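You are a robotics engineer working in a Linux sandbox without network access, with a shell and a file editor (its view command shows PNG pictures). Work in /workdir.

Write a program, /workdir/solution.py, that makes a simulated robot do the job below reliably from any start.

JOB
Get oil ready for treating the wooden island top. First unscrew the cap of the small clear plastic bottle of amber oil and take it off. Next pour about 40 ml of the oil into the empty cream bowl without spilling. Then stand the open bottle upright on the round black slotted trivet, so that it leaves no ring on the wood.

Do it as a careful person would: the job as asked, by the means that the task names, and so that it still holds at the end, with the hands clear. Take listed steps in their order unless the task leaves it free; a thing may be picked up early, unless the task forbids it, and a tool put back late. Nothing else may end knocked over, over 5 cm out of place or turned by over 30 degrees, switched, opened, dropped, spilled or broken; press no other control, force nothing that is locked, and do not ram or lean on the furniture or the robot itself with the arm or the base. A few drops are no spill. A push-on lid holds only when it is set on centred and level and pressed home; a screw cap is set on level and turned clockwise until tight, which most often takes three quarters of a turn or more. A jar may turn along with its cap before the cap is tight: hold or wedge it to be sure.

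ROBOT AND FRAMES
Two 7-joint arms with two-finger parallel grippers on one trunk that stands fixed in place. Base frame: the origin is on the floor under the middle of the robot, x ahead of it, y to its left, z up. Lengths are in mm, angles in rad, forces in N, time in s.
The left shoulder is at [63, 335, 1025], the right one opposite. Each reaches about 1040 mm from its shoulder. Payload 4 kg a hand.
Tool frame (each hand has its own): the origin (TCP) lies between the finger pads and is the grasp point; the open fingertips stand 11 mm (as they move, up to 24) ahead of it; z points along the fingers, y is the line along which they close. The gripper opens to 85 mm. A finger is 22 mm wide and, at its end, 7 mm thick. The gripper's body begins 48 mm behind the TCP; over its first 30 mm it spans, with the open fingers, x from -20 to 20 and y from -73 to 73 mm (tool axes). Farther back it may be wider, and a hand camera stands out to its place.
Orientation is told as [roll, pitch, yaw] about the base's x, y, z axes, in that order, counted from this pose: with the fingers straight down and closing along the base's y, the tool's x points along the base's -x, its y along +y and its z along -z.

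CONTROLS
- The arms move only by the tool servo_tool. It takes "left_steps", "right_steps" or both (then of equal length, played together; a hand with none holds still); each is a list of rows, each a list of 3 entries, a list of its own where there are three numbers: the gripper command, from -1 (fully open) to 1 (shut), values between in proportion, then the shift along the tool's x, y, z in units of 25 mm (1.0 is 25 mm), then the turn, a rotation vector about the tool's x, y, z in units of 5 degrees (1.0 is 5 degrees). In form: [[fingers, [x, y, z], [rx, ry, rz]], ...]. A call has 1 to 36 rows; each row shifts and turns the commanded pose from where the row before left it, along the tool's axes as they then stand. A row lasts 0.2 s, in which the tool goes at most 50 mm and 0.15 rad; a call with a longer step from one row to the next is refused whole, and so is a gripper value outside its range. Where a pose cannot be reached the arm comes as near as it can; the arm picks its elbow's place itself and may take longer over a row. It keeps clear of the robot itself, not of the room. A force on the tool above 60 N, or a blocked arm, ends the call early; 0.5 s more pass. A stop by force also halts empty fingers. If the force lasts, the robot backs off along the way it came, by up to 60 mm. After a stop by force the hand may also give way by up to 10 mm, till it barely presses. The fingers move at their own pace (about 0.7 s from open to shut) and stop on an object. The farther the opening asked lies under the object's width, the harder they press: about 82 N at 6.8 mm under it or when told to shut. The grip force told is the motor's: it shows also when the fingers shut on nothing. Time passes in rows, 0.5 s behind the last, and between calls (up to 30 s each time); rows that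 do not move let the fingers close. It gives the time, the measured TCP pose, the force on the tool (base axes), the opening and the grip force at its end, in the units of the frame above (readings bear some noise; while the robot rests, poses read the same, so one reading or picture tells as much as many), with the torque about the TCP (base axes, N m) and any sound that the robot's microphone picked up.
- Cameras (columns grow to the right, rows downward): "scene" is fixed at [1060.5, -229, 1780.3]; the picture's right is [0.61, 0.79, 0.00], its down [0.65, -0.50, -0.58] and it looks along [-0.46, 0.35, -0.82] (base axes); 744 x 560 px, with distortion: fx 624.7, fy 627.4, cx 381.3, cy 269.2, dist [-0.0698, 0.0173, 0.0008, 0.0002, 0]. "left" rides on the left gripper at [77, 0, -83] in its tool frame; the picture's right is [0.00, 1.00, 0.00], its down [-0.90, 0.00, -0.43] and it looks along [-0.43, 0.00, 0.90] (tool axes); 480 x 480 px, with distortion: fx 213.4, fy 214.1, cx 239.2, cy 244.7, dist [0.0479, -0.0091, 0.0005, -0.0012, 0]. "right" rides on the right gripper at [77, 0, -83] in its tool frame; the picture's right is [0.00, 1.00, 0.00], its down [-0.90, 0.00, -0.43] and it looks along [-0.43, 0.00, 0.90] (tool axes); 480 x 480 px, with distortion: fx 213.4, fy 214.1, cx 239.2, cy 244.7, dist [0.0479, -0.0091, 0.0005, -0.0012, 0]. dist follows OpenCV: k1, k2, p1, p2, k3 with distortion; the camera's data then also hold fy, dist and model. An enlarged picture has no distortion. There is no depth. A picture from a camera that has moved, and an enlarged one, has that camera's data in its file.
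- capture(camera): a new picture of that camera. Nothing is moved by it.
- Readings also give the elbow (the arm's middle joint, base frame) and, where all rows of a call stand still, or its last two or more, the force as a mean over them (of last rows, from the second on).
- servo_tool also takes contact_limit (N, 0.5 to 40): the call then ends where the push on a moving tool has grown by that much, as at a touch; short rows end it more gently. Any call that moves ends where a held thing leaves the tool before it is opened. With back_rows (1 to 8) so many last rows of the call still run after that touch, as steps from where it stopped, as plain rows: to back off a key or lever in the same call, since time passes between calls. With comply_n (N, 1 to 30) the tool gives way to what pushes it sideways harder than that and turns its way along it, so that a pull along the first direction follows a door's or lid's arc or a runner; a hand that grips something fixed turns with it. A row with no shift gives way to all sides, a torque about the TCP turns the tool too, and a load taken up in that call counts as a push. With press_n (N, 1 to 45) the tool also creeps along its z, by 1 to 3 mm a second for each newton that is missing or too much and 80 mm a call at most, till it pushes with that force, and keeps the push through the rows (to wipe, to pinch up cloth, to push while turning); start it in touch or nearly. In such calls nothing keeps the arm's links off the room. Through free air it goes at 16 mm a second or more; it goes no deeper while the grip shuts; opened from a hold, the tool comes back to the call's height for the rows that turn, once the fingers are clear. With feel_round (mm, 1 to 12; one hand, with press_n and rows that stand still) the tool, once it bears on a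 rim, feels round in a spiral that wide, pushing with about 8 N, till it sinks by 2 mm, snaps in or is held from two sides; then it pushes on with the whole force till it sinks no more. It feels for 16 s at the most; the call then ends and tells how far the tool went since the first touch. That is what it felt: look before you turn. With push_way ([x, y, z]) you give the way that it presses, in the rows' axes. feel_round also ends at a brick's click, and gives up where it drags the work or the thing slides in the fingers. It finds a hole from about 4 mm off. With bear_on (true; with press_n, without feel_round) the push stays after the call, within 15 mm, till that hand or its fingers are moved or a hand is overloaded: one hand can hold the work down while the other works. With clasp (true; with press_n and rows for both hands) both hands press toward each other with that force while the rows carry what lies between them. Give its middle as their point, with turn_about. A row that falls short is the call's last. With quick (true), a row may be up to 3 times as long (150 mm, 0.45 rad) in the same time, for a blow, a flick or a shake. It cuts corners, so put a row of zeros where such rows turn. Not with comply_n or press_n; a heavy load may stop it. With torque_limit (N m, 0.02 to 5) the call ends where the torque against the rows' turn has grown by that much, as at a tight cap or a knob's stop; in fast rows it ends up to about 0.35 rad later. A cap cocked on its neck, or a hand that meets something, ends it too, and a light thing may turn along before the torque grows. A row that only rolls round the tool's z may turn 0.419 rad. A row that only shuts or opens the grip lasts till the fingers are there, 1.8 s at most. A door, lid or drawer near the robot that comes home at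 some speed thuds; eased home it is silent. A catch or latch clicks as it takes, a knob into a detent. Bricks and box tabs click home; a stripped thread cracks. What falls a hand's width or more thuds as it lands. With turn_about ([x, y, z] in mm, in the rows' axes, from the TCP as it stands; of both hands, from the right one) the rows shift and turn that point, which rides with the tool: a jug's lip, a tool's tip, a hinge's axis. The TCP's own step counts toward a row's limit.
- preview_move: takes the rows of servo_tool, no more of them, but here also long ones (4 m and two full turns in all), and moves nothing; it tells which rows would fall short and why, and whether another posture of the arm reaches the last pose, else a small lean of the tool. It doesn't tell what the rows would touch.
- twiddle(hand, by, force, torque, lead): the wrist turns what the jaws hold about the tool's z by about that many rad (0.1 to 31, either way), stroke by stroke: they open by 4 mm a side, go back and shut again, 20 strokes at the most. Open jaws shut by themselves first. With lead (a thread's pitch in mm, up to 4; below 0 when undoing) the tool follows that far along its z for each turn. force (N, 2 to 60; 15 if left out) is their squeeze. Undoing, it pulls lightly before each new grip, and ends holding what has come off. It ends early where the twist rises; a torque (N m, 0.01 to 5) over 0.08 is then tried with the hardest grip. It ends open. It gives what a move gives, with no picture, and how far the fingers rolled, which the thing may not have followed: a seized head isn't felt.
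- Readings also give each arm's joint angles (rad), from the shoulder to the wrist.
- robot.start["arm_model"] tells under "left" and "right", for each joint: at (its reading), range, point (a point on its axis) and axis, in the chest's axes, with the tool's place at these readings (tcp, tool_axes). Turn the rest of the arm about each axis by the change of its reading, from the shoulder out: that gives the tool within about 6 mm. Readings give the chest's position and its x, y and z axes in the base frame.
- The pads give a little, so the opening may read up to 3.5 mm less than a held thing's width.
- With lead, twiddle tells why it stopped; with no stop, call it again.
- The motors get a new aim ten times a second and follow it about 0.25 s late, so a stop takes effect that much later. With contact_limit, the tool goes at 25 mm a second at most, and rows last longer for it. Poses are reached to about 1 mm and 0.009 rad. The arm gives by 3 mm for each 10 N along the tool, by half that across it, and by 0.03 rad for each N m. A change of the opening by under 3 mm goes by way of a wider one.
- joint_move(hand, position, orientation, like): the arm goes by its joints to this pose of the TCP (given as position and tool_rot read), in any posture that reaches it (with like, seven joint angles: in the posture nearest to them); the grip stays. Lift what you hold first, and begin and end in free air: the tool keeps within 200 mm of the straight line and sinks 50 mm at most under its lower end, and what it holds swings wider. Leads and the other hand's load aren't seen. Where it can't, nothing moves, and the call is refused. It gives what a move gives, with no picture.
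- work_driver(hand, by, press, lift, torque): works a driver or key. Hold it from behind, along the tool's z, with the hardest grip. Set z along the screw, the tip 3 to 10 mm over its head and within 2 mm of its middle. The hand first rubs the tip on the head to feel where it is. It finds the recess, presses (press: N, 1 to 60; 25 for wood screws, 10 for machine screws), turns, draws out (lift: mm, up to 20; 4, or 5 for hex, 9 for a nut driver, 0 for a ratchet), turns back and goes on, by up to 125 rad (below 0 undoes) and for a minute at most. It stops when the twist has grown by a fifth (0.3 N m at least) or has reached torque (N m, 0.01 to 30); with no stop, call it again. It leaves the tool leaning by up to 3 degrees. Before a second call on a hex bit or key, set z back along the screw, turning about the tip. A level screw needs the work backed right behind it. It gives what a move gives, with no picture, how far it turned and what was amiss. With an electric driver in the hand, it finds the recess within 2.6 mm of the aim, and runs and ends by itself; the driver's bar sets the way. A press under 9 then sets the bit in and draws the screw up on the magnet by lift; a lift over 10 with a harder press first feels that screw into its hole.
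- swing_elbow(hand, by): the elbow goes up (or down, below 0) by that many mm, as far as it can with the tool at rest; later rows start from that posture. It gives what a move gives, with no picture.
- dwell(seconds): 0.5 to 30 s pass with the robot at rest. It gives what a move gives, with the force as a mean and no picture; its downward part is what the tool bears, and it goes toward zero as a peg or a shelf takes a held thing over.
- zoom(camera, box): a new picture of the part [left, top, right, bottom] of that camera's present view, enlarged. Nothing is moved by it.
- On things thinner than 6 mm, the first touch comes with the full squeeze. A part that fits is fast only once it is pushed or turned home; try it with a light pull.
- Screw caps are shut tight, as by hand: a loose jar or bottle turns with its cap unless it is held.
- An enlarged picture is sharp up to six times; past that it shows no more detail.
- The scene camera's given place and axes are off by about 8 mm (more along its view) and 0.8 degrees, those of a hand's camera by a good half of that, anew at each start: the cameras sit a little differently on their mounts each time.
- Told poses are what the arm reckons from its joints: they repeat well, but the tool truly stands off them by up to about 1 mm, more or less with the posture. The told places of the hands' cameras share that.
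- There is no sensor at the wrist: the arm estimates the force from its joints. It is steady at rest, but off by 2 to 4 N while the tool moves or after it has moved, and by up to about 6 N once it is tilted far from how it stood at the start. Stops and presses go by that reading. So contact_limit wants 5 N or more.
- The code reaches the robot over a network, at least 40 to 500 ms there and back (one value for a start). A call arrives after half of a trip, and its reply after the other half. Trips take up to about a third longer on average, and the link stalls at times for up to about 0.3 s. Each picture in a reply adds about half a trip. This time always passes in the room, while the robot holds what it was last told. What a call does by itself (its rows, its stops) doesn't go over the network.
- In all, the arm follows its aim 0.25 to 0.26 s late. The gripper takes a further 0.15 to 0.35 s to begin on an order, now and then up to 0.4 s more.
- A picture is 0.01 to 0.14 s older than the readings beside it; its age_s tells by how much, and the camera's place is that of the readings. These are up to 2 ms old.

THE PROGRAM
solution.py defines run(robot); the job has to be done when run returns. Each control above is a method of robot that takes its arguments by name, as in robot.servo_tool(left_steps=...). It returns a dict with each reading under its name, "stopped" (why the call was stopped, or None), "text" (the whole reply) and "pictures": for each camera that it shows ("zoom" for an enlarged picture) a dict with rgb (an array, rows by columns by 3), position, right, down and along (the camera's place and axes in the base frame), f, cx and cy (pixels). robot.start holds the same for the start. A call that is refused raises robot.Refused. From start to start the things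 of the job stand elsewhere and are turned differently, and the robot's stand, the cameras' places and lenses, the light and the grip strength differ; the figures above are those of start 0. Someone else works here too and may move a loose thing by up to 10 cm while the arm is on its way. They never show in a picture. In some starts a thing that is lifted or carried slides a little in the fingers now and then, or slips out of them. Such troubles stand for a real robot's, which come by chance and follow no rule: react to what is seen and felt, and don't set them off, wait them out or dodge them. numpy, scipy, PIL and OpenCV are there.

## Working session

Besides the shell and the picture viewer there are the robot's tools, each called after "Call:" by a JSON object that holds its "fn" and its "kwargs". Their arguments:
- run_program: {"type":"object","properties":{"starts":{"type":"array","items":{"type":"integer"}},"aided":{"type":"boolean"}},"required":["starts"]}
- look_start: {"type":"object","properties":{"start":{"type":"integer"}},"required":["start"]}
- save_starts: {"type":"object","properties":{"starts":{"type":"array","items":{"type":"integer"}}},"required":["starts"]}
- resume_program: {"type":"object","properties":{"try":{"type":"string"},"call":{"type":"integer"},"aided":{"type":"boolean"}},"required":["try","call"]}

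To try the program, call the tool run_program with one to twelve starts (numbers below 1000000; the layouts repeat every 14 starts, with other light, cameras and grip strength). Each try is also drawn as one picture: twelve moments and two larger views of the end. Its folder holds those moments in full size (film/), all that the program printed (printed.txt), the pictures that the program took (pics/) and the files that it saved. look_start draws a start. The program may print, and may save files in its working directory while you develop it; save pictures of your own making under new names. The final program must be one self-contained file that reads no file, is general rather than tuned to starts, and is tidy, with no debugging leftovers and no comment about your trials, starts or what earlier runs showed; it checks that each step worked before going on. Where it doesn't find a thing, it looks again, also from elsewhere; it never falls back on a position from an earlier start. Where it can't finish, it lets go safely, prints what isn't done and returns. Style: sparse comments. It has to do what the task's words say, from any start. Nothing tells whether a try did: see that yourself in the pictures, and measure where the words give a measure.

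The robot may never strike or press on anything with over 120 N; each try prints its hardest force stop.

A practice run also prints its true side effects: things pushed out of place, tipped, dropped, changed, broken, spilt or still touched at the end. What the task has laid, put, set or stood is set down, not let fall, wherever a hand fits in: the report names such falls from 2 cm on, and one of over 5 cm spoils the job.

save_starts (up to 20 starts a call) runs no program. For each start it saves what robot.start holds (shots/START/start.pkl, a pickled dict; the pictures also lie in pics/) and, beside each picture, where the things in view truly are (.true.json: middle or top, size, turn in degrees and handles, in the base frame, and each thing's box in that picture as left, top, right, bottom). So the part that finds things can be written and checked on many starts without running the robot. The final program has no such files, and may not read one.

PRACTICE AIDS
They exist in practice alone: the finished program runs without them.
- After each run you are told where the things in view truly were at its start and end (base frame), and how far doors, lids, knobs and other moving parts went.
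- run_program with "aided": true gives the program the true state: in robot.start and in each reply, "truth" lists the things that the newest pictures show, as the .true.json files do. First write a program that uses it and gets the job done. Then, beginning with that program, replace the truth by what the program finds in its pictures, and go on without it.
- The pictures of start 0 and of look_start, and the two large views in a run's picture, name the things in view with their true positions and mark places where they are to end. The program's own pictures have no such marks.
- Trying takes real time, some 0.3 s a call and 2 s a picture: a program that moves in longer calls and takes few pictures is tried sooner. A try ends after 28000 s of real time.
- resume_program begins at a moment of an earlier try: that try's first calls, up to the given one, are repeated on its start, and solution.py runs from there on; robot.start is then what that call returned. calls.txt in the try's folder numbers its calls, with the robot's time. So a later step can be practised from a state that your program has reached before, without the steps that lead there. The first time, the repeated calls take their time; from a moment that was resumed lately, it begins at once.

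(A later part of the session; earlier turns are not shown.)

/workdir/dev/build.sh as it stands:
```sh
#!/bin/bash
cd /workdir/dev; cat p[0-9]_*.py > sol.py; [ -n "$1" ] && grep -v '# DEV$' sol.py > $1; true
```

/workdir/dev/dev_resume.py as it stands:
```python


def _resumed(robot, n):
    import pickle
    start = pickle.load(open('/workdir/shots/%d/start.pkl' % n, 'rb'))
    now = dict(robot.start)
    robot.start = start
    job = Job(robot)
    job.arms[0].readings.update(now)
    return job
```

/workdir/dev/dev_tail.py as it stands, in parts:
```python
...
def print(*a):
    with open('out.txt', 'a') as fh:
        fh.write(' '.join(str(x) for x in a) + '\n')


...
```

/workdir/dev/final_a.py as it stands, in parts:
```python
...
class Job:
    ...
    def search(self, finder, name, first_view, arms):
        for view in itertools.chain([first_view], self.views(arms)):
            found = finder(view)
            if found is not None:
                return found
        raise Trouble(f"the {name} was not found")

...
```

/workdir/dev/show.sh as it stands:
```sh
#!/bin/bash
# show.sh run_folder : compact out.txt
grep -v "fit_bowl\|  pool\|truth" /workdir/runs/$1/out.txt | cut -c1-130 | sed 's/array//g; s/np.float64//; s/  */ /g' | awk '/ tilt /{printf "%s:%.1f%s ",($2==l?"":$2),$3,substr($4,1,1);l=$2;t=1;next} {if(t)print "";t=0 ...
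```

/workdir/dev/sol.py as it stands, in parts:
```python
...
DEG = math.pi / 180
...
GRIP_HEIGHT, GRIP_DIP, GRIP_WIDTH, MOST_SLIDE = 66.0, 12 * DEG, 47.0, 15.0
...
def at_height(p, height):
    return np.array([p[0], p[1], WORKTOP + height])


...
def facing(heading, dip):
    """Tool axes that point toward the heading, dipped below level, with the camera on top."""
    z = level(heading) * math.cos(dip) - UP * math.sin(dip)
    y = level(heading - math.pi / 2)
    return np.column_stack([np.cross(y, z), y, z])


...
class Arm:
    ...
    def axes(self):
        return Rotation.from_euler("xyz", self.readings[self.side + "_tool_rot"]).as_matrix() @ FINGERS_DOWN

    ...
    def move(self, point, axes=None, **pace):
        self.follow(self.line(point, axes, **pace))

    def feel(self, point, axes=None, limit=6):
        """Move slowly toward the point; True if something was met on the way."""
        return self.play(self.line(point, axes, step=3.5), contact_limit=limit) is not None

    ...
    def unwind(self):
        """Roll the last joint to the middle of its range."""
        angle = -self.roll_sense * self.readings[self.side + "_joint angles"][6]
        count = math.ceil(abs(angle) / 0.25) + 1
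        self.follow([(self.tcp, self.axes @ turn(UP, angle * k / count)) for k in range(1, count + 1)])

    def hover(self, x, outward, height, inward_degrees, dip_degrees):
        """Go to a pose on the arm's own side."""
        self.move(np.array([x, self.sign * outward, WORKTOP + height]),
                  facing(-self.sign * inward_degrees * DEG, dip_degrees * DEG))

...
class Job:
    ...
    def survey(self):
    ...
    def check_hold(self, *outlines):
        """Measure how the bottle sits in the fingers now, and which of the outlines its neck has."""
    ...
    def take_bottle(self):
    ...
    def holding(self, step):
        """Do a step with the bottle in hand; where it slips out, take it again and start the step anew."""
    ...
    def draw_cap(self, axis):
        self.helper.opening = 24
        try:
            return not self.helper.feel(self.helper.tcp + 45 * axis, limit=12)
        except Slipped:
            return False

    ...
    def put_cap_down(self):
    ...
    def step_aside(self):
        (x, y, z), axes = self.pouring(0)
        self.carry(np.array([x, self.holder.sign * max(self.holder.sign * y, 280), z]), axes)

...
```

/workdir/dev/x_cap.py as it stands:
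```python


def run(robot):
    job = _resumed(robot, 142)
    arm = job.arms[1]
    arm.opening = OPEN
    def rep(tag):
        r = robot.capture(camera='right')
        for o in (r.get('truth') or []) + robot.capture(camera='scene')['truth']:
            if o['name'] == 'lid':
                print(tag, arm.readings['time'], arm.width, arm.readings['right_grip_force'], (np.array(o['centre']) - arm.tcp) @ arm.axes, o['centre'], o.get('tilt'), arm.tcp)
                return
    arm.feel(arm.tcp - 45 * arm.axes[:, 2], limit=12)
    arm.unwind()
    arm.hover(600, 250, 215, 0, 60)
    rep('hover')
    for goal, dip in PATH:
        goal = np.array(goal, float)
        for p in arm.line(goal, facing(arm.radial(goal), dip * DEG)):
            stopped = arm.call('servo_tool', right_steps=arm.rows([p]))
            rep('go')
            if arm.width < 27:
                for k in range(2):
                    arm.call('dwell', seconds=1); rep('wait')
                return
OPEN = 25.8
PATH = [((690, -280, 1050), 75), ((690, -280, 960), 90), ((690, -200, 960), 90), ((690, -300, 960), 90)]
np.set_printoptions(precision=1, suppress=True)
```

Call:
{"fn": "resume_program", "kwargs": {"try": "022_start142", "call": 25, "aided": true}}

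```text
start 142: the program ran to its end; ended at 88 s after 50 calls; force stops 0; side effects: block oil is still touched; block oil/cap is still touched; picture: runs/028_start142/film.png
truly, at the start (base frame, mm): block oil bottle middle [865.0, -81.0, 989.0], turned 175.0 degrees; prep bowl middle [758.0, 234.0, 949.0], turned 123.0 degrees; trivet top [836.0, -236.0, 933.0], turned -16.0 degrees
truly, at the end (base frame, mm): block oil bottle middle [646.0, -41.0, 1084.0], turned 168.0 degrees; prep bowl middle [758.0, 234.0, 949.0], turned 123.0 degrees; trivet top [836.0, -236.0, 933.0], turned -16.0 degrees; lid middle [690.0, -301.0, 944.0], turned -30.0 degrees; wooden spoon middle [680.0, -399.0, 923.0], turned 92.0 degrees; trivet middle [836.0, -236.0, 924.0], turned -16.0 degrees; kitchen scale middle [900.0, -469.0, 924.0], turned 90.0 degrees; kitchen scale tare button middle [986.0, -414.0, 934.0], slid to -0.0 (shut 0.0, open 2.0); turner middle [710.0, -621.0, 1063.0], turned 90.0 degrees; slotted spoon middle [689.0, -638.0, 1061.0], turned 97.0 degrees; wooden spatula middle [734.0, -647.0, 1051.0], turned 78.0 degrees; utensil crock middle [710.0, -679.0, 988.0], turned 0.0 degrees; egg middle [1014.0, 22.0, 943.0], turned -132.0 degrees; egg bowl middle [1010.0, 41.0, 949.0], turned 0.0 degrees; egg middle [1014.0, 65.0, 944.0], turned -160.0 degrees; side plate middle [900.0, -689.0, 925.0], turned 0.0 degrees
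truly, parts that move: kitchen scale tare button slides from 0 (shut) to 2 (open) mm: -0 at the start, -0 to -0 on the way, -0 at the end
hover 71.6 29.5 31.7 [-0.5  0.6 15.1] [607.0, -251.0, 1116.0] 30 [ 599.9 -250.5 1129.3]
go 72.7 29.5 32.2 [-0.4 -0.3 14.5] [625.0, -256.0, 1100.0] 27 [ 618.7 -256.4 1113.1]
go 73.7 29.5 32.1 [-0.7 -0.1 15.3] [641.0, -262.0, 1085.0] 24 [ 635.4 -262.3 1099.2]
go 74.7 29.5 32.6 [-1.   0.5 15.8] [659.0, -268.0, 1066.0] 21 [ 654.3 -267.7 1081.1]
go 75.8 29.5 32.1 [-1.1  0.4 15.4] [675.0, -275.0, 1050.0] 18 [ 671.3 -274.9 1065. ]
go 76.9 29.5 32.3 [-0.7  0.1 15.1] [694.0, -279.0, 1035.0] 15 [ 690.7 -279.2 1049.8]
go 78.1 29.3 31.9 [-0.1 -0.1 15. ] [693.0, -280.0, 1005.0] 10 [ 690.5 -280.2 1019.8]
go 79.2 29.3 31.8 [-0.2  0.3 14.9] [691.0, -280.0, 975.0] 5 [ 689.8 -279.8  989.9]
go 80.3 29.3 32.5 [-1.1  0.5 15.5] [689.0, -280.0, 945.0] 0 [ 690.  -279.4  960.5]
go 81.3 29.3 31.8 [-0.6 -0.2 14.5] [690.0, -254.0, 945.0] 0 [ 690.6 -254.   959.5]
go 82.5 29.3 32.3 [-0.6 -0.3 14.9] [689.0, -226.0, 946.0] 1 [ 689.6 -226.3  960.9]
go 83.4 29.3 32.0 [-0.9 -0.4 15.3] [689.0, -199.0, 945.0] 0 [ 690.  -199.2  960.3]
go 84.5 29.3 32.0 [-0.9  0.5 15.4] [689.0, -225.0, 945.0] 0 [ 689.8 -224.4  960.4]
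go 85.7 29.3 32.2 [-0.2  0.3 14.5] [690.0, -250.0, 946.0] 1 [ 690.2 -249.7  960.5]
go 86.7 29.3 31.6 [-1.   0.9 15.1] [689.0, -275.0, 945.0] 0 [ 689.9 -274.   960.1]
go 87.8 29.3 32.3 [-0.7 -0.1 15.7] [690.0, -301.0, 944.0] 0 [ 690.7 -301.   959.7]
```

```bash
cd /workdir/dev; python3 - <<'E'
s=open('x_cap.py').read()
s=s.replace('''    arm.feel(arm.tcp - 45 * arm.axes[:, 2], limit=12)
    arm.unwind()
    arm.hover(600, 250, 215, 0, 60)
''','''    if arm.readings['time'] < 65:
        arm.feel(arm.tcp - 45 * arm.axes[:, 2], limit=12)
        arm.unwind()
        arm.hover(600, 250, 215, 0, 60)
        if ASIDE:
            h = job.arms[0]; h.opening = 47
            h.move(np.array([665., 417., 1082.]), facing(-0.2, 12 * DEG), step=20, turn_step=0.07)
            arm.hover(600, 250, 215, 0, 60)
''').replace("OPEN = 25.8","OPEN, ASIDE = 24, True")
open('x_cap.py','w').write(s)
E
cat sol.py dev_resume.py x_cap.py > ../solution.py
```

```text
(no output)
```

Call:
{"fn": "resume_program", "kwargs": {"try": "022_start142", "call": 33, "aided": true}}

```text
start 142: the program ran to its end; ended at 96 s after 47 calls; force stops 0; side effects: block oil is still touched; block oil/cap is still touched; picture: runs/029_start142/film.png
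truly, at the start (base frame, mm): block oil bottle middle [865.0, -81.0, 989.0], turned 175.0 degrees; prep bowl middle [758.0, 234.0, 949.0], turned 123.0 degrees; trivet top [836.0, -236.0, 933.0], turned -16.0 degrees
truly, at the end (base frame, mm): block oil bottle middle [665.0, 417.0, 1088.0], turned -162.0 degrees; prep bowl middle [758.0, 234.0, 949.0], turned 123.0 degrees; trivet top [836.0, -236.0, 933.0], turned -16.0 degrees; lid middle [690.0, -301.0, 947.0], turned -24.0 degrees; wooden spoon middle [680.0, -399.0, 923.0], turned 92.0 degrees; trivet middle [836.0, -236.0, 924.0], turned -16.0 degrees; kitchen scale middle [900.0, -469.0, 924.0], turned 90.0 degrees; kitchen scale tare button middle [986.0, -414.0, 934.0], slid to -0.0 (shut 0.0, open 2.0); turner middle [710.0, -621.0, 1063.0], turned 90.0 degrees; slotted spoon middle [689.0, -638.0, 1061.0], turned 97.0 degrees; wooden spatula middle [734.0, -647.0, 1051.0], turned 78.0 degrees; utensil crock middle [710.0, -679.0, 988.0], turned 0.0 degrees; side plate middle [900.0, -689.0, 925.0], turned 0.0 degrees; slice of bread middle [901.0, -690.0, 928.0]
truly, parts that move: kitchen scale tare button slides from 0 (shut) to 2 (open) mm: -0 at the start, -0 to -0 on the way, -0 at the end
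hover 78.3 28.8 44.9 [-0.1 -0.  12.5] [606.0, -250.0, 1119.0] 30 [ 599.9 -250.  1129.9]
go 79.7 28.8 45.0 [-0.8  0.6 12.6] [623.0, -257.0, 1102.0] 27 [ 618.  -256.5 1113.6]
go 80.7 28.8 45.0 [-0.4  0.1 13.2] [641.0, -262.0, 1086.0] 24 [ 636.  -262.  1098.2]
go 81.7 28.8 44.9 [-1.6  0.6 13.2] [658.0, -268.0, 1069.0] 21 [ 654.8 -267.6 1081.9]
go 83.4 28.8 45.0 [-0.6 -0.2 12.8] [675.0, -274.0, 1054.0] 19 [ 671.6 -274.4 1066.4]
go 84.6 28.8 44.5 [-0.2 -0.3 13.1] [693.0, -279.0, 1037.0] 15 [ 689.9 -279.6 1049.7]
go 85.7 28.8 45.5 [-0.2  0.1 12.8] [692.0, -280.0, 1008.0] 10 [ 690.  -280.1 1020.6]
go 86.7 28.8 44.8 [-1.4  0.3 14. ] [690.0, -280.0, 978.0] 5 [ 690.1 -279.7  992.1]
go 87.9 28.8 45.0 [-0.2  0.  12.6] [689.0, -280.0, 944.0] 0 [ 689.2 -280.   956.6]
go 89.0 28.8 45.2 [-1.1 -0.4 13.3] [689.0, -253.0, 945.0] 0 [ 690.2 -253.3  958.3]
go 90.1 28.8 43.7 [-0.6  0.1 13.2] [689.0, -227.0, 946.0] 0 [ 689.6 -226.8  959.2]
go 91.8 28.8 44.9 [-0.3  0.2 13.1] [689.0, -200.0, 946.0] 0 [ 689.2 -199.8  959.1]
go 93.0 28.8 44.2 [-0.2  0.1 11.8] [689.0, -225.0, 947.0] 0 [ 689.2 -224.8  958.8]
go 94.1 28.8 44.5 [-0.2 -0.1 13.3] [690.0, -250.0, 947.0] 0 [ 690.2 -250.1  960.3]
go 95.1 28.8 44.3 [-0.2 -0.1 12.9] [689.0, -274.0, 947.0] 0 [ 689.2 -274.1  959.9]
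go 96.3 28.8 45.1 [-0.4  0.  12.7] [690.0, -301.0, 947.0] 0 [ 690.4 -300.9  959.7]
```

```bash
cd /workdir/dev; python3 - <<'E'
s=open('x_cap.py').read()
s=s.replace("PATH = [((690, -280, 1050), 75), ((690, -280, 960), 90), ((690, -200, 960), 90), ((690, -300, 960), 90)]","PATH = [((650, -171, 1083), 69, 30), ((684, -116, 1050), 75, 7)]")
s=s.replace("for goal, dip in PATH","for goal, dip, step in PATH").replace("dip * DEG)):","dip * DEG), step=step):")
s=s.replace("o.get('tilt'), arm.tcp)","o.get('tilt'), arm.tcp, arm.readings['right_force'], np.array(arm.readings['right_joint angles']), [l for l in arm.readings['text'].split('\\n') if 'ound' in l])")
open('x_cap.py','w').write(s)
E
cat sol.py dev_resume.py x_cap.py > ../solution.py
```

```text
(no output)
```

Call:
{"fn": "resume_program", "kwargs": {"try": "022_start142", "call": 33, "aided": true}}

```text
start 142: the program ran to its end; ended at 94 s after 47 calls; force stops 0; side effects: block oil is still touched; block oil/cap is still touched; picture: runs/030_start142/film.png
truly, at the start (base frame, mm): block oil bottle middle [865.0, -81.0, 989.0], turned 175.0 degrees; prep bowl middle [758.0, 234.0, 949.0], turned 123.0 degrees; trivet top [836.0, -236.0, 933.0], turned -16.0 degrees
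truly, at the end (base frame, mm): block oil bottle middle [665.0, 417.0, 1088.0], turned -162.0 degrees; prep bowl middle [758.0, 234.0, 949.0], turned 123.0 degrees; trivet top [836.0, -236.0, 933.0], turned -16.0 degrees; lid middle [687.0, -115.0, 1037.0], turned -9.0 degrees; trivet middle [836.0, -236.0, 924.0], turned -16.0 degrees; wooden spoon middle [680.0, -399.0, 923.0], turned 92.0 degrees; egg middle [1014.0, 22.0, 943.0], turned -132.0 degrees; egg bowl middle [1010.0, 41.0, 949.0], turned 0.0 degrees; egg middle [1014.0, 65.0, 944.0], turned -160.0 degrees; kitchen scale middle [900.0, -469.0, 924.0], turned 90.0 degrees; kitchen scale tare button middle [986.0, -414.0, 934.0], slid to -0.0 (shut 0.0, open 2.0)
truly, parts that move: kitchen scale tare button slides from 0 (shut) to 2 (open) mm: -0 at the start, -0 to -0 on the way, -0 at the end
hover 78.3 28.8 44.9 [-0.1 -0.  12.5] [606.0, -250.0, 1119.0] 30 [ 599.9 -250.  1129.9] [0.7, -0.7, 0.3] [ 0.4  0.2  0.3  1.5  0.   0.9 -0.2] []
go 79.7 28.8 45.0 [-0.9 -0.6 13.4] [618.0, -230.0, 1106.0] 28 [ 612.6 -231.  1118.3] [2.8, -1.6, 0.5] [ 0.4  0.3  0.3  1.4 -0.   1.  -0.1] []
go 80.6 28.8 44.4 [-0.3 -0.2 12.6] [630.0, -210.0, 1095.0] 26 [ 624.9 -210.8 1106.5] [2.0, -1.8, 0.5] [ 0.4  0.3  0.3  1.4 -0.1  1.  -0. ] []
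go 81.6 28.8 44.9 [-1.  -0.3 13.6] [643.0, -189.0, 1083.0] 23 [ 638.7 -190.1 1095.9] [1.9, -2.3, -0.3] [ 0.4  0.4  0.3  1.3 -0.1  1.1  0.1] []
go 82.6 28.8 45.0 [-1.1  0.1 14. ] [653.0, -170.0, 1069.0] 21 [ 649.1 -171.  1082.4] [2.3, -2.5, 0.7] [ 0.4  0.5  0.2  1.2 -0.1  1.1  0.1] []
go 83.6 28.8 44.4 [-0.4  0.9 12.6] [656.0, -165.0, 1067.0] 21 [ 651.9 -165.3 1078.9] [1.7, -2.6, 0.3] [ 0.4  0.5  0.2  1.2 -0.1  1.1  0.1] []
go 84.7 28.8 44.7 [-0.7  0.6 13. ] [659.0, -161.0, 1064.0] 20 [ 655.2 -161.5 1076.5] [1.8, -2.6, 0.7] [ 0.4  0.5  0.2  1.2 -0.1  1.1  0.1] []
go 85.7 28.8 44.8 [-0.6  0.3 12.8] [663.0, -155.0, 1062.0] 20 [ 659.4 -155.8 1074.3] [0.2, -2.3, 2.0] [ 0.4  0.5  0.2  1.1 -0.2  1.2  0.1] []
go 86.7 28.8 45.0 [-1.1  0.1 12.4] [664.0, -150.0, 1057.0] 19 [ 661.2 -150.8 1069.1] [-0.2, -1.3, 2.0] [ 0.4  0.5  0.2  1.1 -0.2  1.2  0.1] []
go 87.7 28.8 44.9 [-0.3 -0.3 13. ] [669.0, -145.0, 1056.0] 19 [ 665.4 -146.4 1068.4] [-0.7, -1.3, 1.2] [ 0.4  0.6  0.2  1.1 -0.2  1.2  0.1] []
go 88.6 28.8 45.0 [-0.1  0.2 13. ] [671.0, -140.0, 1052.0] 18 [ 667.3 -141.  1064.4] [-1.5, -2.5, 1.6] [ 0.4  0.6  0.2  1.1 -0.2  1.2  0.1] []
go 89.6 28.8 45.5 [-0.3 -0.3 12.9] [675.0, -135.0, 1050.0] 17 [ 671.8 -136.3 1062.4] [-1.3, -2.9, 2.3] [ 0.4  0.6  0.2  1.  -0.2  1.2  0.1] []
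go 90.6 28.8 44.8 [-0.6  0.  12.8] [678.0, -130.0, 1046.0] 17 [ 675.  -130.9 1058.4] [-1.2, -2.6, 0.9] [ 0.4  0.6  0.2  1.  -0.1  1.2  0.1] []
go 91.6 28.8 45.3 [-0.7  0.1 12.3] [680.0, -125.0, 1044.0] 17 [ 677.3 -125.9 1056. ] [0.4, -2.3, 1.1] [ 0.4  0.6  0.2  1.  -0.2  1.3  0.1] []
go 92.6 28.8 44.4 [-0.8  0.3 12.5] [683.0, -120.0, 1041.0] 16 [ 680.5 -120.6 1053.3] [0.2, -2.9, 0.1] [ 0.4  0.7  0.2  0.9 -0.2  1.3  0.1] []
go 93.5 28.8 44.7 [-0.7 -0.2 12.6] [687.0, -115.0, 1037.0] 15 [ 684.6 -116.  1049.3] [0.4, -3.0, -0.5] [ 0.4  0.7  0.2  0.9 -0.2  1.3  0.1] []
```

```bash
cd /workdir/dev; for d in ../runs/019_* ../runs/02[01]_*; do grep -A4 twiddle $d/log.txt | grep -o "w=2[0-9.]*" | tr '\n' ' ' | cut -c1-14; done | sort | uniq -c | sort -rn | head -20; cat > x_cap2.py <<'E'


def run(robot):
    job = _resumed(robot, 142)
    holder, arm = job.arms
    holder.opening = 47
    job.bottle, job.bowl, job.trivet = at_height((865, -81), 0), at_height((758, 234), 0), at_height((836, -236), 0)
    job.ring, job.dip = np.array([63., 0, -13]), GRIP_DIP
    job.has_cap = True
    def rep(tag):
        r = robot.capture(camera='right')
        for o in (r.get('truth') or []):
            if o['name'] == 'lid':
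                print(tag, arm.readings['time'], arm.width, arm.readings['right_grip_force'], (np.array(o['centre']) - arm.tcp) @ arm.axes, o['centre'], o.get('tilt'), arm.tcp)
    rep('twiddled')
    arm.opening = OPEN
    arm.feel(arm.tcp - 45 * arm.axes[:, 2], limit=12)
    rep('drawn')
    job.check_hold(cap_outline, ring_outline)
    arm.unwind()
    rep('unwound')
    arm.hover(600, 250, 215, 0, 60)
    rep('hover')
    job.step_aside()
    try:
        job.put_cap_down()
    except Slipped as s:
        print(s)
    rep('end')
OPEN = 24
np.set_printoptions(precision=1, suppress=True)
E
cat sol.py dev_resume.py x_cap2.py > ../solution.py
```

```text
     10 w=29.2 w=29.2 
      8 w=29.6 w=29.6 
      6 w=29.1 w=29.1 
      3 w=29.7 w=29.7 
      3 w=29.3 w=29.3 
      2 w=29.5 w=29.5 
      2 w=29.4 w=29.4 
      2 w=29.0 w=29.0 
```

Call:
{"fn": "resume_program", "kwargs": {"try": "022_start142", "call": 25, "aided": true}}

```text
start 142: the program ran to its end; ended at 90 s after 19 calls; force stops 0; side effects: block oil is still touched; picture: runs/031_start142/film.png
truly, at the start (base frame, mm): block oil bottle middle [865.0, -81.0, 989.0], turned 175.0 degrees; prep bowl middle [758.0, 234.0, 949.0], turned 123.0 degrees; trivet top [836.0, -236.0, 933.0], turned -16.0 degrees
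truly, at the end (base frame, mm): block oil bottle middle [667.0, 418.0, 1089.0], turned -162.0 degrees; prep bowl middle [758.0, 234.0, 949.0], turned 123.0 degrees; trivet top [836.0, -236.0, 933.0], turned -16.0 degrees; lid middle [695.0, -152.0, 923.0], turned -10.0 degrees; trivet middle [836.0, -236.0, 924.0], turned -16.0 degrees; wooden spoon middle [680.0, -399.0, 923.0], turned 92.0 degrees; egg middle [1014.0, 22.0, 943.0], turned -132.0 degrees; egg bowl middle [1010.0, 41.0, 949.0], turned 0.0 degrees; kitchen scale middle [900.0, -469.0, 924.0], turned 90.0 degrees; egg middle [1014.0, 65.0, 944.0], turned -160.0 degrees; kitchen scale tare button middle [986.0, -414.0, 934.0], slid to -0.0 (shut 0.0, open 2.0)
truly, parts that move: gadget drawer slides from 0 (shut) to 470 (open) mm: 0 at the start, 0 to 0 on the way, 0 at the end; kitchen scale tare button slides from 0 (shut) to 2 (open) mm: -0 at the start, -0 to -0 on the way, -0 at the end
twiddled 62.8 29.5 74.8 [ 0.2 -0.6 15.1] [625.0, -52.0, 1157.0] 17 [ 621.   -53.5 1171.5]
drawn 66.4 29.5 46.6 [-0.6 -0.3 15.1] [613.0, -58.0, 1201.0] 17 [ 608.4  -60.  1215.3]
  hold [ 63.5  -0.3 -12.6] 12.4 ['0.32', '0.90'] 52.8
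unwound 70.8 29.5 46.0 [-0.9 -0.  15.5] [612.0, -58.0, 1200.0] 17 [ 608.6  -59.7 1215.1]
hover 72.9 28.8 42.8 [-0.7  0.5 12.4] [605.0, -251.0, 1119.0] 30 [ 599.4 -250.5 1130.1]
  hold [ 63.7  -0.5 -12.8] 12.4 ['0.84'] 52.8
  cap spot [ 696. -152.  915.] True [ 695.9 -152.   938.9]
end 89.5 54.7 0.0 [-34.   -0.1 122. ] [695.0, -152.0, 923.0] 0 [ 696.5 -151.9 1049.6]
```

```bash
cd /workdir/dev; cp final_a.py ../solution.py
python3 - <<'E'
import glob,re
for f in sorted(glob.glob('/workdir/runs/01[5-9]_*/log.txt')+glob.glob('/workdir/runs/02[01]_*/log.txt')):
    L=open(f).read().split('\n'); k=[i for i,l in enumerate(L) if ' twiddle ' in l]
    if not k: continue
    side=L[k[-1]].split()[3]; ws=[]
    for l in L[k[-1]:]:
        w=l.split()
        if len(w)>3 and w[3]==side:
            m=float(re.search(r'w=([\d.]+)',l)[1])
            if m>40: break
            ws.append(m)
    if max(ws)-min(ws)>0.3: print(f.split('/')[3],ws)
    else: print('.',end='')
E
```

```text
015_start14 [29.7, 29.7, 29.7, 29.1, 29.1, 29.1, 29.1, 29.1]
........015_start23 [29.2, 29.2, 28.9, 28.9, 28.9, 28.9, 28.9, 28.9]
...........016_start41 [29.7, 29.7, 29.7, 29.7, 29.7, 29.1, 29.1, 29.1]
..017_start42 [29.7, 29.7, 29.7, 29.0, 29.0, 29.0, 29.0, 29.0]
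.....017_start50 [29.2, 29.2, 28.7, 28.7, 28.7, 28.7, 28.7, 28.7]
017_start53 [29.2, 29.2, 29.2, 29.2, 29.2, 28.7, 28.7, 28.7]
.......019_start104 [29.3, 29.3, 29.3, 28.9, 28.9, 28.9, 28.9, 28.9]
019_start105 [29.1, 29.1, 29.1, 29.1, 29.1, 28.8, 28.8, 28.8]
..019_start108 [29.2, 29.2, 29.2, 28.8, 28.8, 28.8, 28.8, 28.8]
.....................021_start128 [29.6, 29.6, 29.6, 29.6, 29.6, 29.2, 29.2, 29.2]
021_start129 [29.3, 29.3, 29.3, 28.9, 28.9, 28.9, 28.9, 28.9]
..021_start135 [29.7, 29.7, 29.0, 29.0, 29.0, 29.0, 29.0, 29.0]
.
```

```bash
cd /workdir/dev; sed -i 's/        self.helper.opening = 24$/        self.helper.opening = self.helper.width - 3.6/' p4_job.py; grep -n "width - 3.6" p4_job.py; ./build.sh; cat sol.py dev_tail.py > ../solution.py; cat >> ../solution.py <<'E'


def _run(robot):
    job = Job(robot)
    job.survey(); job.take_bottle(); job.holding(job.open_bottle)
E
cat > capw.py <<'E'
import glob,re,sys
for f in sorted(glob.glob('/workdir/runs/%s_*/log.txt'%sys.argv[1])):
    L=open(f).read().split('\n'); k=[i for i,l in enumerate(L) if ' twiddle ' in l]
    if not k: continue
    side=L[k[-1]].split()[3]; ws=[]
    for l in L[k[-1]:]:
        w=l.split()
        if len(w)>3 and w[3]==side:
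            m=float(re.search(r'w=([\d.]+)',l)[1])
            if m>40: break
            ws.append(m)
    print(f.split('/')[3],ws)
E
```

```text
279:        self.helper.opening = self.helper.width - 3.6
```

Call:
{"fn": "run_program", "kwargs": {"starts": [142,128,129,135,104,105,108,42], "aided": true}}

```text
start 142: the program ran to its end; ended at 90 s after 40 calls; force stops 0; side effects: block oil is still touched; picture: runs/032_start142/film.png
truly, at the start (base frame, mm): block oil bottle middle [865.0, -81.0, 989.0], turned 175.0 degrees; prep bowl middle [758.0, 234.0, 949.0], turned 123.0 degrees; trivet top [836.0, -236.0, 933.0], turned -16.0 degrees
truly, at the end (base frame, mm): block oil bottle middle [664.0, 417.0, 1089.0], turned -166.0 degrees; prep bowl middle [758.0, 234.0, 949.0], turned 123.0 degrees; trivet top [836.0, -236.0, 933.0], turned -16.0 degrees; wooden spoon middle [680.0, -399.0, 923.0], turned 92.0 degrees; slotted spoon middle [689.0, -638.0, 1061.0], turned 97.0 degrees; turner middle [710.0, -621.0, 1063.0], turned 90.0 degrees; lid middle [683.0, -117.0, 923.0], turned -21.0 degrees
truly, parts that move: gadget drawer slides from 0 (shut) to 470 (open) mm: 0 at the start, 0 to 0 on the way, 0 at the end; kitchen scale tare button slides from 0 (shut) to 2 (open) mm: -0 at the start, -0 to -0 on the way, -0 at the end

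start 128: the program ran to its end; ended at 126 s after 56 calls; force stops 0; side effects: block oil is still touched; picture: runs/032_start128/film.png
truly, at the start (base frame, mm): block oil bottle middle [865.0, -81.0, 989.0], turned 175.0 degrees; prep bowl middle [758.0, 234.0, 949.0], turned 123.0 degrees; trivet top [836.0, -236.0, 933.0], turned -16.0 degrees
truly, at the end (base frame, mm): block oil bottle middle [651.0, 420.0, 1089.0], turned -169.0 degrees; prep bowl middle [758.0, 234.0, 949.0], turned 123.0 degrees; trivet top [836.0, -236.0, 933.0], turned -16.0 degrees; wooden spoon middle [680.0, -399.0, 923.0], turned 92.0 degrees; slotted spoon middle [689.0, -638.0, 1061.0], turned 97.0 degrees; turner middle [710.0, -621.0, 1063.0], turned 90.0 degrees; lid middle [683.0, -112.0, 923.0], turned -30.0 degrees
truly, parts that move: gadget drawer slides from 0 (shut) to 470 (open) mm: 0 at the start, 0 to 0 on the way, 0 at the end; kitchen scale tare button slides from 0 (shut) to 2 (open) mm: -0 at the start, -0 to -0 on the way, -0 at the end

start 129: the program ran to its end; ended at 101 s after 40 calls; force stops 0; side effects: block oil is still touched; picture: runs/032_start129/film.png
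truly, at the start (base frame, mm): block oil bottle middle [653.0, 59.0, 989.0], turned 127.0 degrees; prep bowl middle [807.0, 292.0, 949.0], turned 112.0 degrees; trivet top [864.0, -102.0, 933.0], turned -43.0 degrees; lid middle [653.0, 59.0, 1058.0], turned 127.0 degrees
truly, at the end (base frame, mm): block oil bottle middle [695.0, 461.0, 1090.0], turned 167.0 degrees; prep bowl middle [807.0, 292.0, 949.0], turned 112.0 degrees; trivet top [864.0, -102.0, 933.0], turned -43.0 degrees; lid middle [678.0, -102.0, 923.0], turned -57.0 degrees; wooden spoon middle [768.0, -430.0, 923.0], turned 92.0 degrees
truly, parts that move: gadget drawer slides from 0 (shut) to 470 (open) mm: 0 at the start, 0 to 0 on the way, 0 at the end

start 135: the program ran to its end; ended at 128 s after 58 calls; force stops 0; side effects: block oil is still touched; picture: runs/032_start135/film.png
truly, at the start (base frame, mm): block oil bottle middle [500.0, -2.0, 989.0], turned -169.0 degrees; prep bowl middle [746.0, 212.0, 949.0], turned 35.0 degrees; trivet top [661.0, -223.0, 933.0], turned -67.0 degrees; lid middle [500.0, -2.0, 1058.0], turned -169.0 degrees; wooden spoon middle [481.0, -430.0, 923.0], turned 92.0 degrees; trivet middle [661.0, -223.0, 924.0], turned -67.0 degrees
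truly, at the end (base frame, mm): block oil bottle middle [655.0, 400.0, 1084.0], turned -111.0 degrees; prep bowl middle [746.0, 212.0, 949.0], turned 35.0 degrees; trivet top [661.0, -223.0, 933.0], turned -67.0 degrees; wooden spoon middle [481.0, -430.0, 923.0], turned 92.0 degrees; turner middle [511.0, -652.0, 1063.0], turned 90.0 degrees; trivet middle [661.0, -223.0, 924.0], turned -67.0 degrees; slotted spoon middle [490.0, -669.0, 1061.0], turned 97.0 degrees; wooden spatula middle [535.0, -678.0, 1051.0], turned 78.0 degrees; measuring jug middle [991.0, 220.0, 987.0], turned 60.0 degrees; kitchen scale middle [701.0, -500.0, 924.0], turned 90.0 degrees; egg middle [815.0, 34.0, 944.0], turned -160.0 degrees; egg bowl middle [811.0, 10.0, 949.0], turned 0.0 degrees; utensil crock middle [511.0, -710.0, 988.0], turned 0.0 degrees; lid middle [629.0, -38.0, 923.0], turned 53.0 degrees
truly, parts that move: gadget drawer slides from 0 (shut) to 470 (open) mm: 0 at the start, 0 to 0 on the way, 0 at the end; kitchen scale tare button slides from 0 (shut) to 2 (open) mm: -0 at the start, -0 to -0 on the way, -0 at the end

start 104: the program ran to its end; ended at 44 s after 33 calls; force stops 0; side effects: block oil tipped; block oil was dropped, not set down; picture: runs/032_start104/film.png
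truly, at the start (base frame, mm): block oil bottle middle [660.0, 202.0, 989.0], turned -129.0 degrees; prep bowl middle [853.0, 378.0, 949.0], turned 57.0 degrees; trivet top [674.0, -98.0, 933.0], turned 73.0 degrees; lid middle [660.0, 202.0, 1058.0], turned -129.0 degrees; trivet middle [674.0, -98.0, 924.0], turned 73.0 degrees
truly, at the end (base frame, mm): block oil bottle middle [741.0, 148.0, 942.0], turned -124.0 degrees; prep bowl middle [853.0, 378.0, 949.0], turned 57.0 degrees; trivet top [674.0, -98.0, 933.0], turned 73.0 degrees; wooden spoon middle [639.0, -380.0, 923.0], turned 92.0 degrees; turner middle [669.0, -602.0, 1063.0], turned 90.0 degrees; lid middle [798.0, 109.0, 942.0], turned -124.0 degrees; slotted spoon middle [648.0, -619.0, 1061.0], turned 97.0 degrees; wooden spatula middle [693.0, -628.0, 1051.0], turned 78.0 degrees; trivet middle [674.0, -98.0, 924.0], turned 73.0 degrees; kitchen scale middle [859.0, -450.0, 924.0], turned 90.0 degrees; utensil crock middle [669.0, -660.0, 988.0], turned 0.0 degrees; kitchen scale tare button middle [945.0, -395.0, 934.0], slid to -0.0 (shut 0.0, open 2.0)
truly, parts that move: gadget drawer slides from 0 (shut) to 470 (open) mm: 0 at the start, 0 to 0 on the way, 0 at the end; kitchen scale tare button slides from 0 (shut) to 2 (open) mm: -0 at the start, -0 to -0 on the way, -0 at the end
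EXC ^^^^^^^^^^^^^^^^^^^^^^^^^
  File "solution.py", line 583, in search
    raise Trouble(f"the {name} was not found")
<run_path>.Trouble: the bottle was not found

start 105: the program ran to its end; ended at 93 s after 40 calls; force stops 0; side effects: block oil is still touched; picture: runs/032_start105/film.png
truly, at the start (base frame, mm): block oil bottle middle [792.0, 56.0, 989.0], turned 90.0 degrees; prep bowl middle [768.0, 413.0, 949.0], turned -23.0 degrees; trivet top [771.0, -254.0, 933.0], turned -25.0 degrees
truly, at the end (base frame, mm): block oil bottle middle [642.0, 578.0, 1091.0], turned 121.0 degrees; prep bowl middle [768.0, 413.0, 949.0], turned -23.0 degrees; trivet top [771.0, -254.0, 933.0], turned -25.0 degrees; wooden spoon middle [605.0, -430.0, 923.0], turned 92.0 degrees; trivet middle [771.0, -254.0, 924.0], turned -25.0 degrees; lid middle [671.0, -80.0, 923.0], turned -107.0 degrees
truly, parts that move: gadget drawer slides from 0 (shut) to 470 (open) mm: 0 at the start, 0 to 0 on the way, 0 at the end; kitchen scale tare button slides from 0 (shut) to 2 (open) mm: -0 at the start, -0 to -0 on the way, -0 at the end; utensil drawer slides from 0 (shut) to 470 (open) mm: 0 at the start, 0 to 0 on the way, 0 at the end

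start 108: the program ran to its end; ended at 105 s after 40 calls; force stops 0; side effects: block oil is still touched; picture: runs/032_start108/film.png
truly, at the start (base frame, mm): block oil bottle middle [682.0, 154.0, 989.0], turned -47.0 degrees; prep bowl middle [692.0, 314.0, 949.0], turned -48.0 degrees; trivet top [740.0, -76.0, 933.0], turned 80.0 degrees; lid middle [682.0, 154.0, 1058.0], turned -47.0 degrees
truly, at the end (base frame, mm): block oil bottle middle [601.0, 502.0, 1072.0], turned -51.0 degrees; prep bowl middle [692.0, 314.0, 949.0], turned -48.0 degrees; trivet top [740.0, -76.0, 933.0], turned 80.0 degrees; wooden spoon middle [680.0, -367.0, 923.0], turned 92.0 degrees; lid middle [719.0, -329.0, 923.0], turned 70.0 degrees; slotted spoon middle [689.0, -606.0, 1061.0], turned 97.0 degrees; turner middle [710.0, -589.0, 1063.0], turned 90.0 degrees; wooden spatula middle [734.0, -615.0, 1051.0], turned 78.0 degrees
truly, parts that move: gadget drawer slides from 0 (shut) to 470 (open) mm: 0 at the start, 0 to 0 on the way, 0 at the end; kitchen scale tare button slides from 0 (shut) to 2 (open) mm: -0 at the start, -0 to -0 on the way, -0 at the end

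start 42: the program ran to its end; ended at 89 s after 40 calls; force stops 0; side effects: block oil is still touched; picture: runs/032_start42/film.png
truly, at the start (base frame, mm): block oil bottle middle [705.0, 40.0, 989.0], turned 25.0 degrees; prep bowl middle [792.0, 242.0, 949.0], turned 68.0 degrees; trivet top [817.0, -116.0, 933.0], turned -90.0 degrees; lid middle [705.0, 40.0, 1058.0], turned 25.0 degrees
truly, at the end (base frame, mm): block oil bottle middle [698.0, 430.0, 1089.0], turned 44.0 degrees; prep bowl middle [792.0, 242.0, 949.0], turned 68.0 degrees; trivet top [817.0, -116.0, 933.0], turned -90.0 degrees; lid middle [687.0, -375.0, 923.0], turned 166.0 degrees; gadget drawer middle [806.0, 146.0, 769.0], slid to 0.0 (shut 0.0, open 470.0); wooden spoon middle [780.0, -380.0, 923.0], turned 92.0 degrees
truly, parts that move: gadget drawer slides from 0 (shut) to 470 (open) mm: 0 at the start, 0 to 0 on the way, 0 at the end; cloth drawer slides from 0 (shut) to 470 (open) mm: 0 at the start, 0 to 0 on the way, 0 at the end
```

```bash
cd /workdir/dev; cp final_a.py ../solution.py; python3 capw.py 032; ./show.sh 032_start104 | tail -40
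```

```text
032_start105 [29.1, 29.1, 29.1, 29.1, 29.1, 29.1, 29.1, 29.1]
032_start108 [29.2, 29.6, 29.6, 29.6, 29.2, 29.6, 29.6, 29.2]
032_start128 [29.2, 29.6, 29.6, 29.2, 29.2, 29.2, 29.2, 29.2]
032_start129 [29.3, 29.3, 29.3, 29.3, 29.3, 29.3, 29.3, 29.3]
032_start135 [29.0, 29.0, 29.0, 29.0, 29.0, 29.0, 29.0, 29.0]
032_start142 [29.5, 29.5, 29.5, 29.5, 29.5, 29.5, 29.5, 29.5]
032_start42 [29.7, 29.7, 29.7, 29.7, 29.7, 29.7, 29.7, 29.7]
holder left [660. 216. 915.] [856. 392. 915.] [680. -84. 915.] [([ 1.7, -0.6, 0.4]), ([-3.3, -1.2, 1.9])]
 lookout [656. 204. 915.] -36 -12 [844. 380. 915.]
 cap [656.7 204.7 915.6] 0.86
 cap [660. 202.1 913.6] 0.93
 cap [659.6 202. 914.2] 0.92
 cap [659.4 201.5 914.9] 0.92
 cap [660.2 202.1 915. ] 0.92
 hold [ 62.6 -0.4 -13. ] 11.9 ['0.87'] 53.2
Taking the bottle again: the left hand lost what it held.
(robot))
 ~~~~^^^^^^^^^^^^^
 File "solution.py", line 1143, in _run
 job.survey(); job.take_bottle(); job.holding(job.open_bottle)
 ~~~~~~~~~~~~~~~^^
 File "solution.py", line 759, in take_bottle
 if self.close_in(self.face_bottle()) and self.lift():
 ~~~~~~~~~~~~~~~~^^
 File "solution.py", line 699, in face_bottle
 self.bottle = self.search(lambda v: find_bottle(v, self.bottle), "bottle", view, [self.helper])
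 ~~~~~~~~~~~^^^^^^^^^^^^^^^^^^^^^^^^^^^^^^^^^^^^^^^^^^^^^^^^^^^^^^^^^^^^^^^^^^^^^^
 File "solution.py", line 583, in search
 raise Trouble(f"the {name} was not found")
<run_path>.Trouble: the bottle was not found
```

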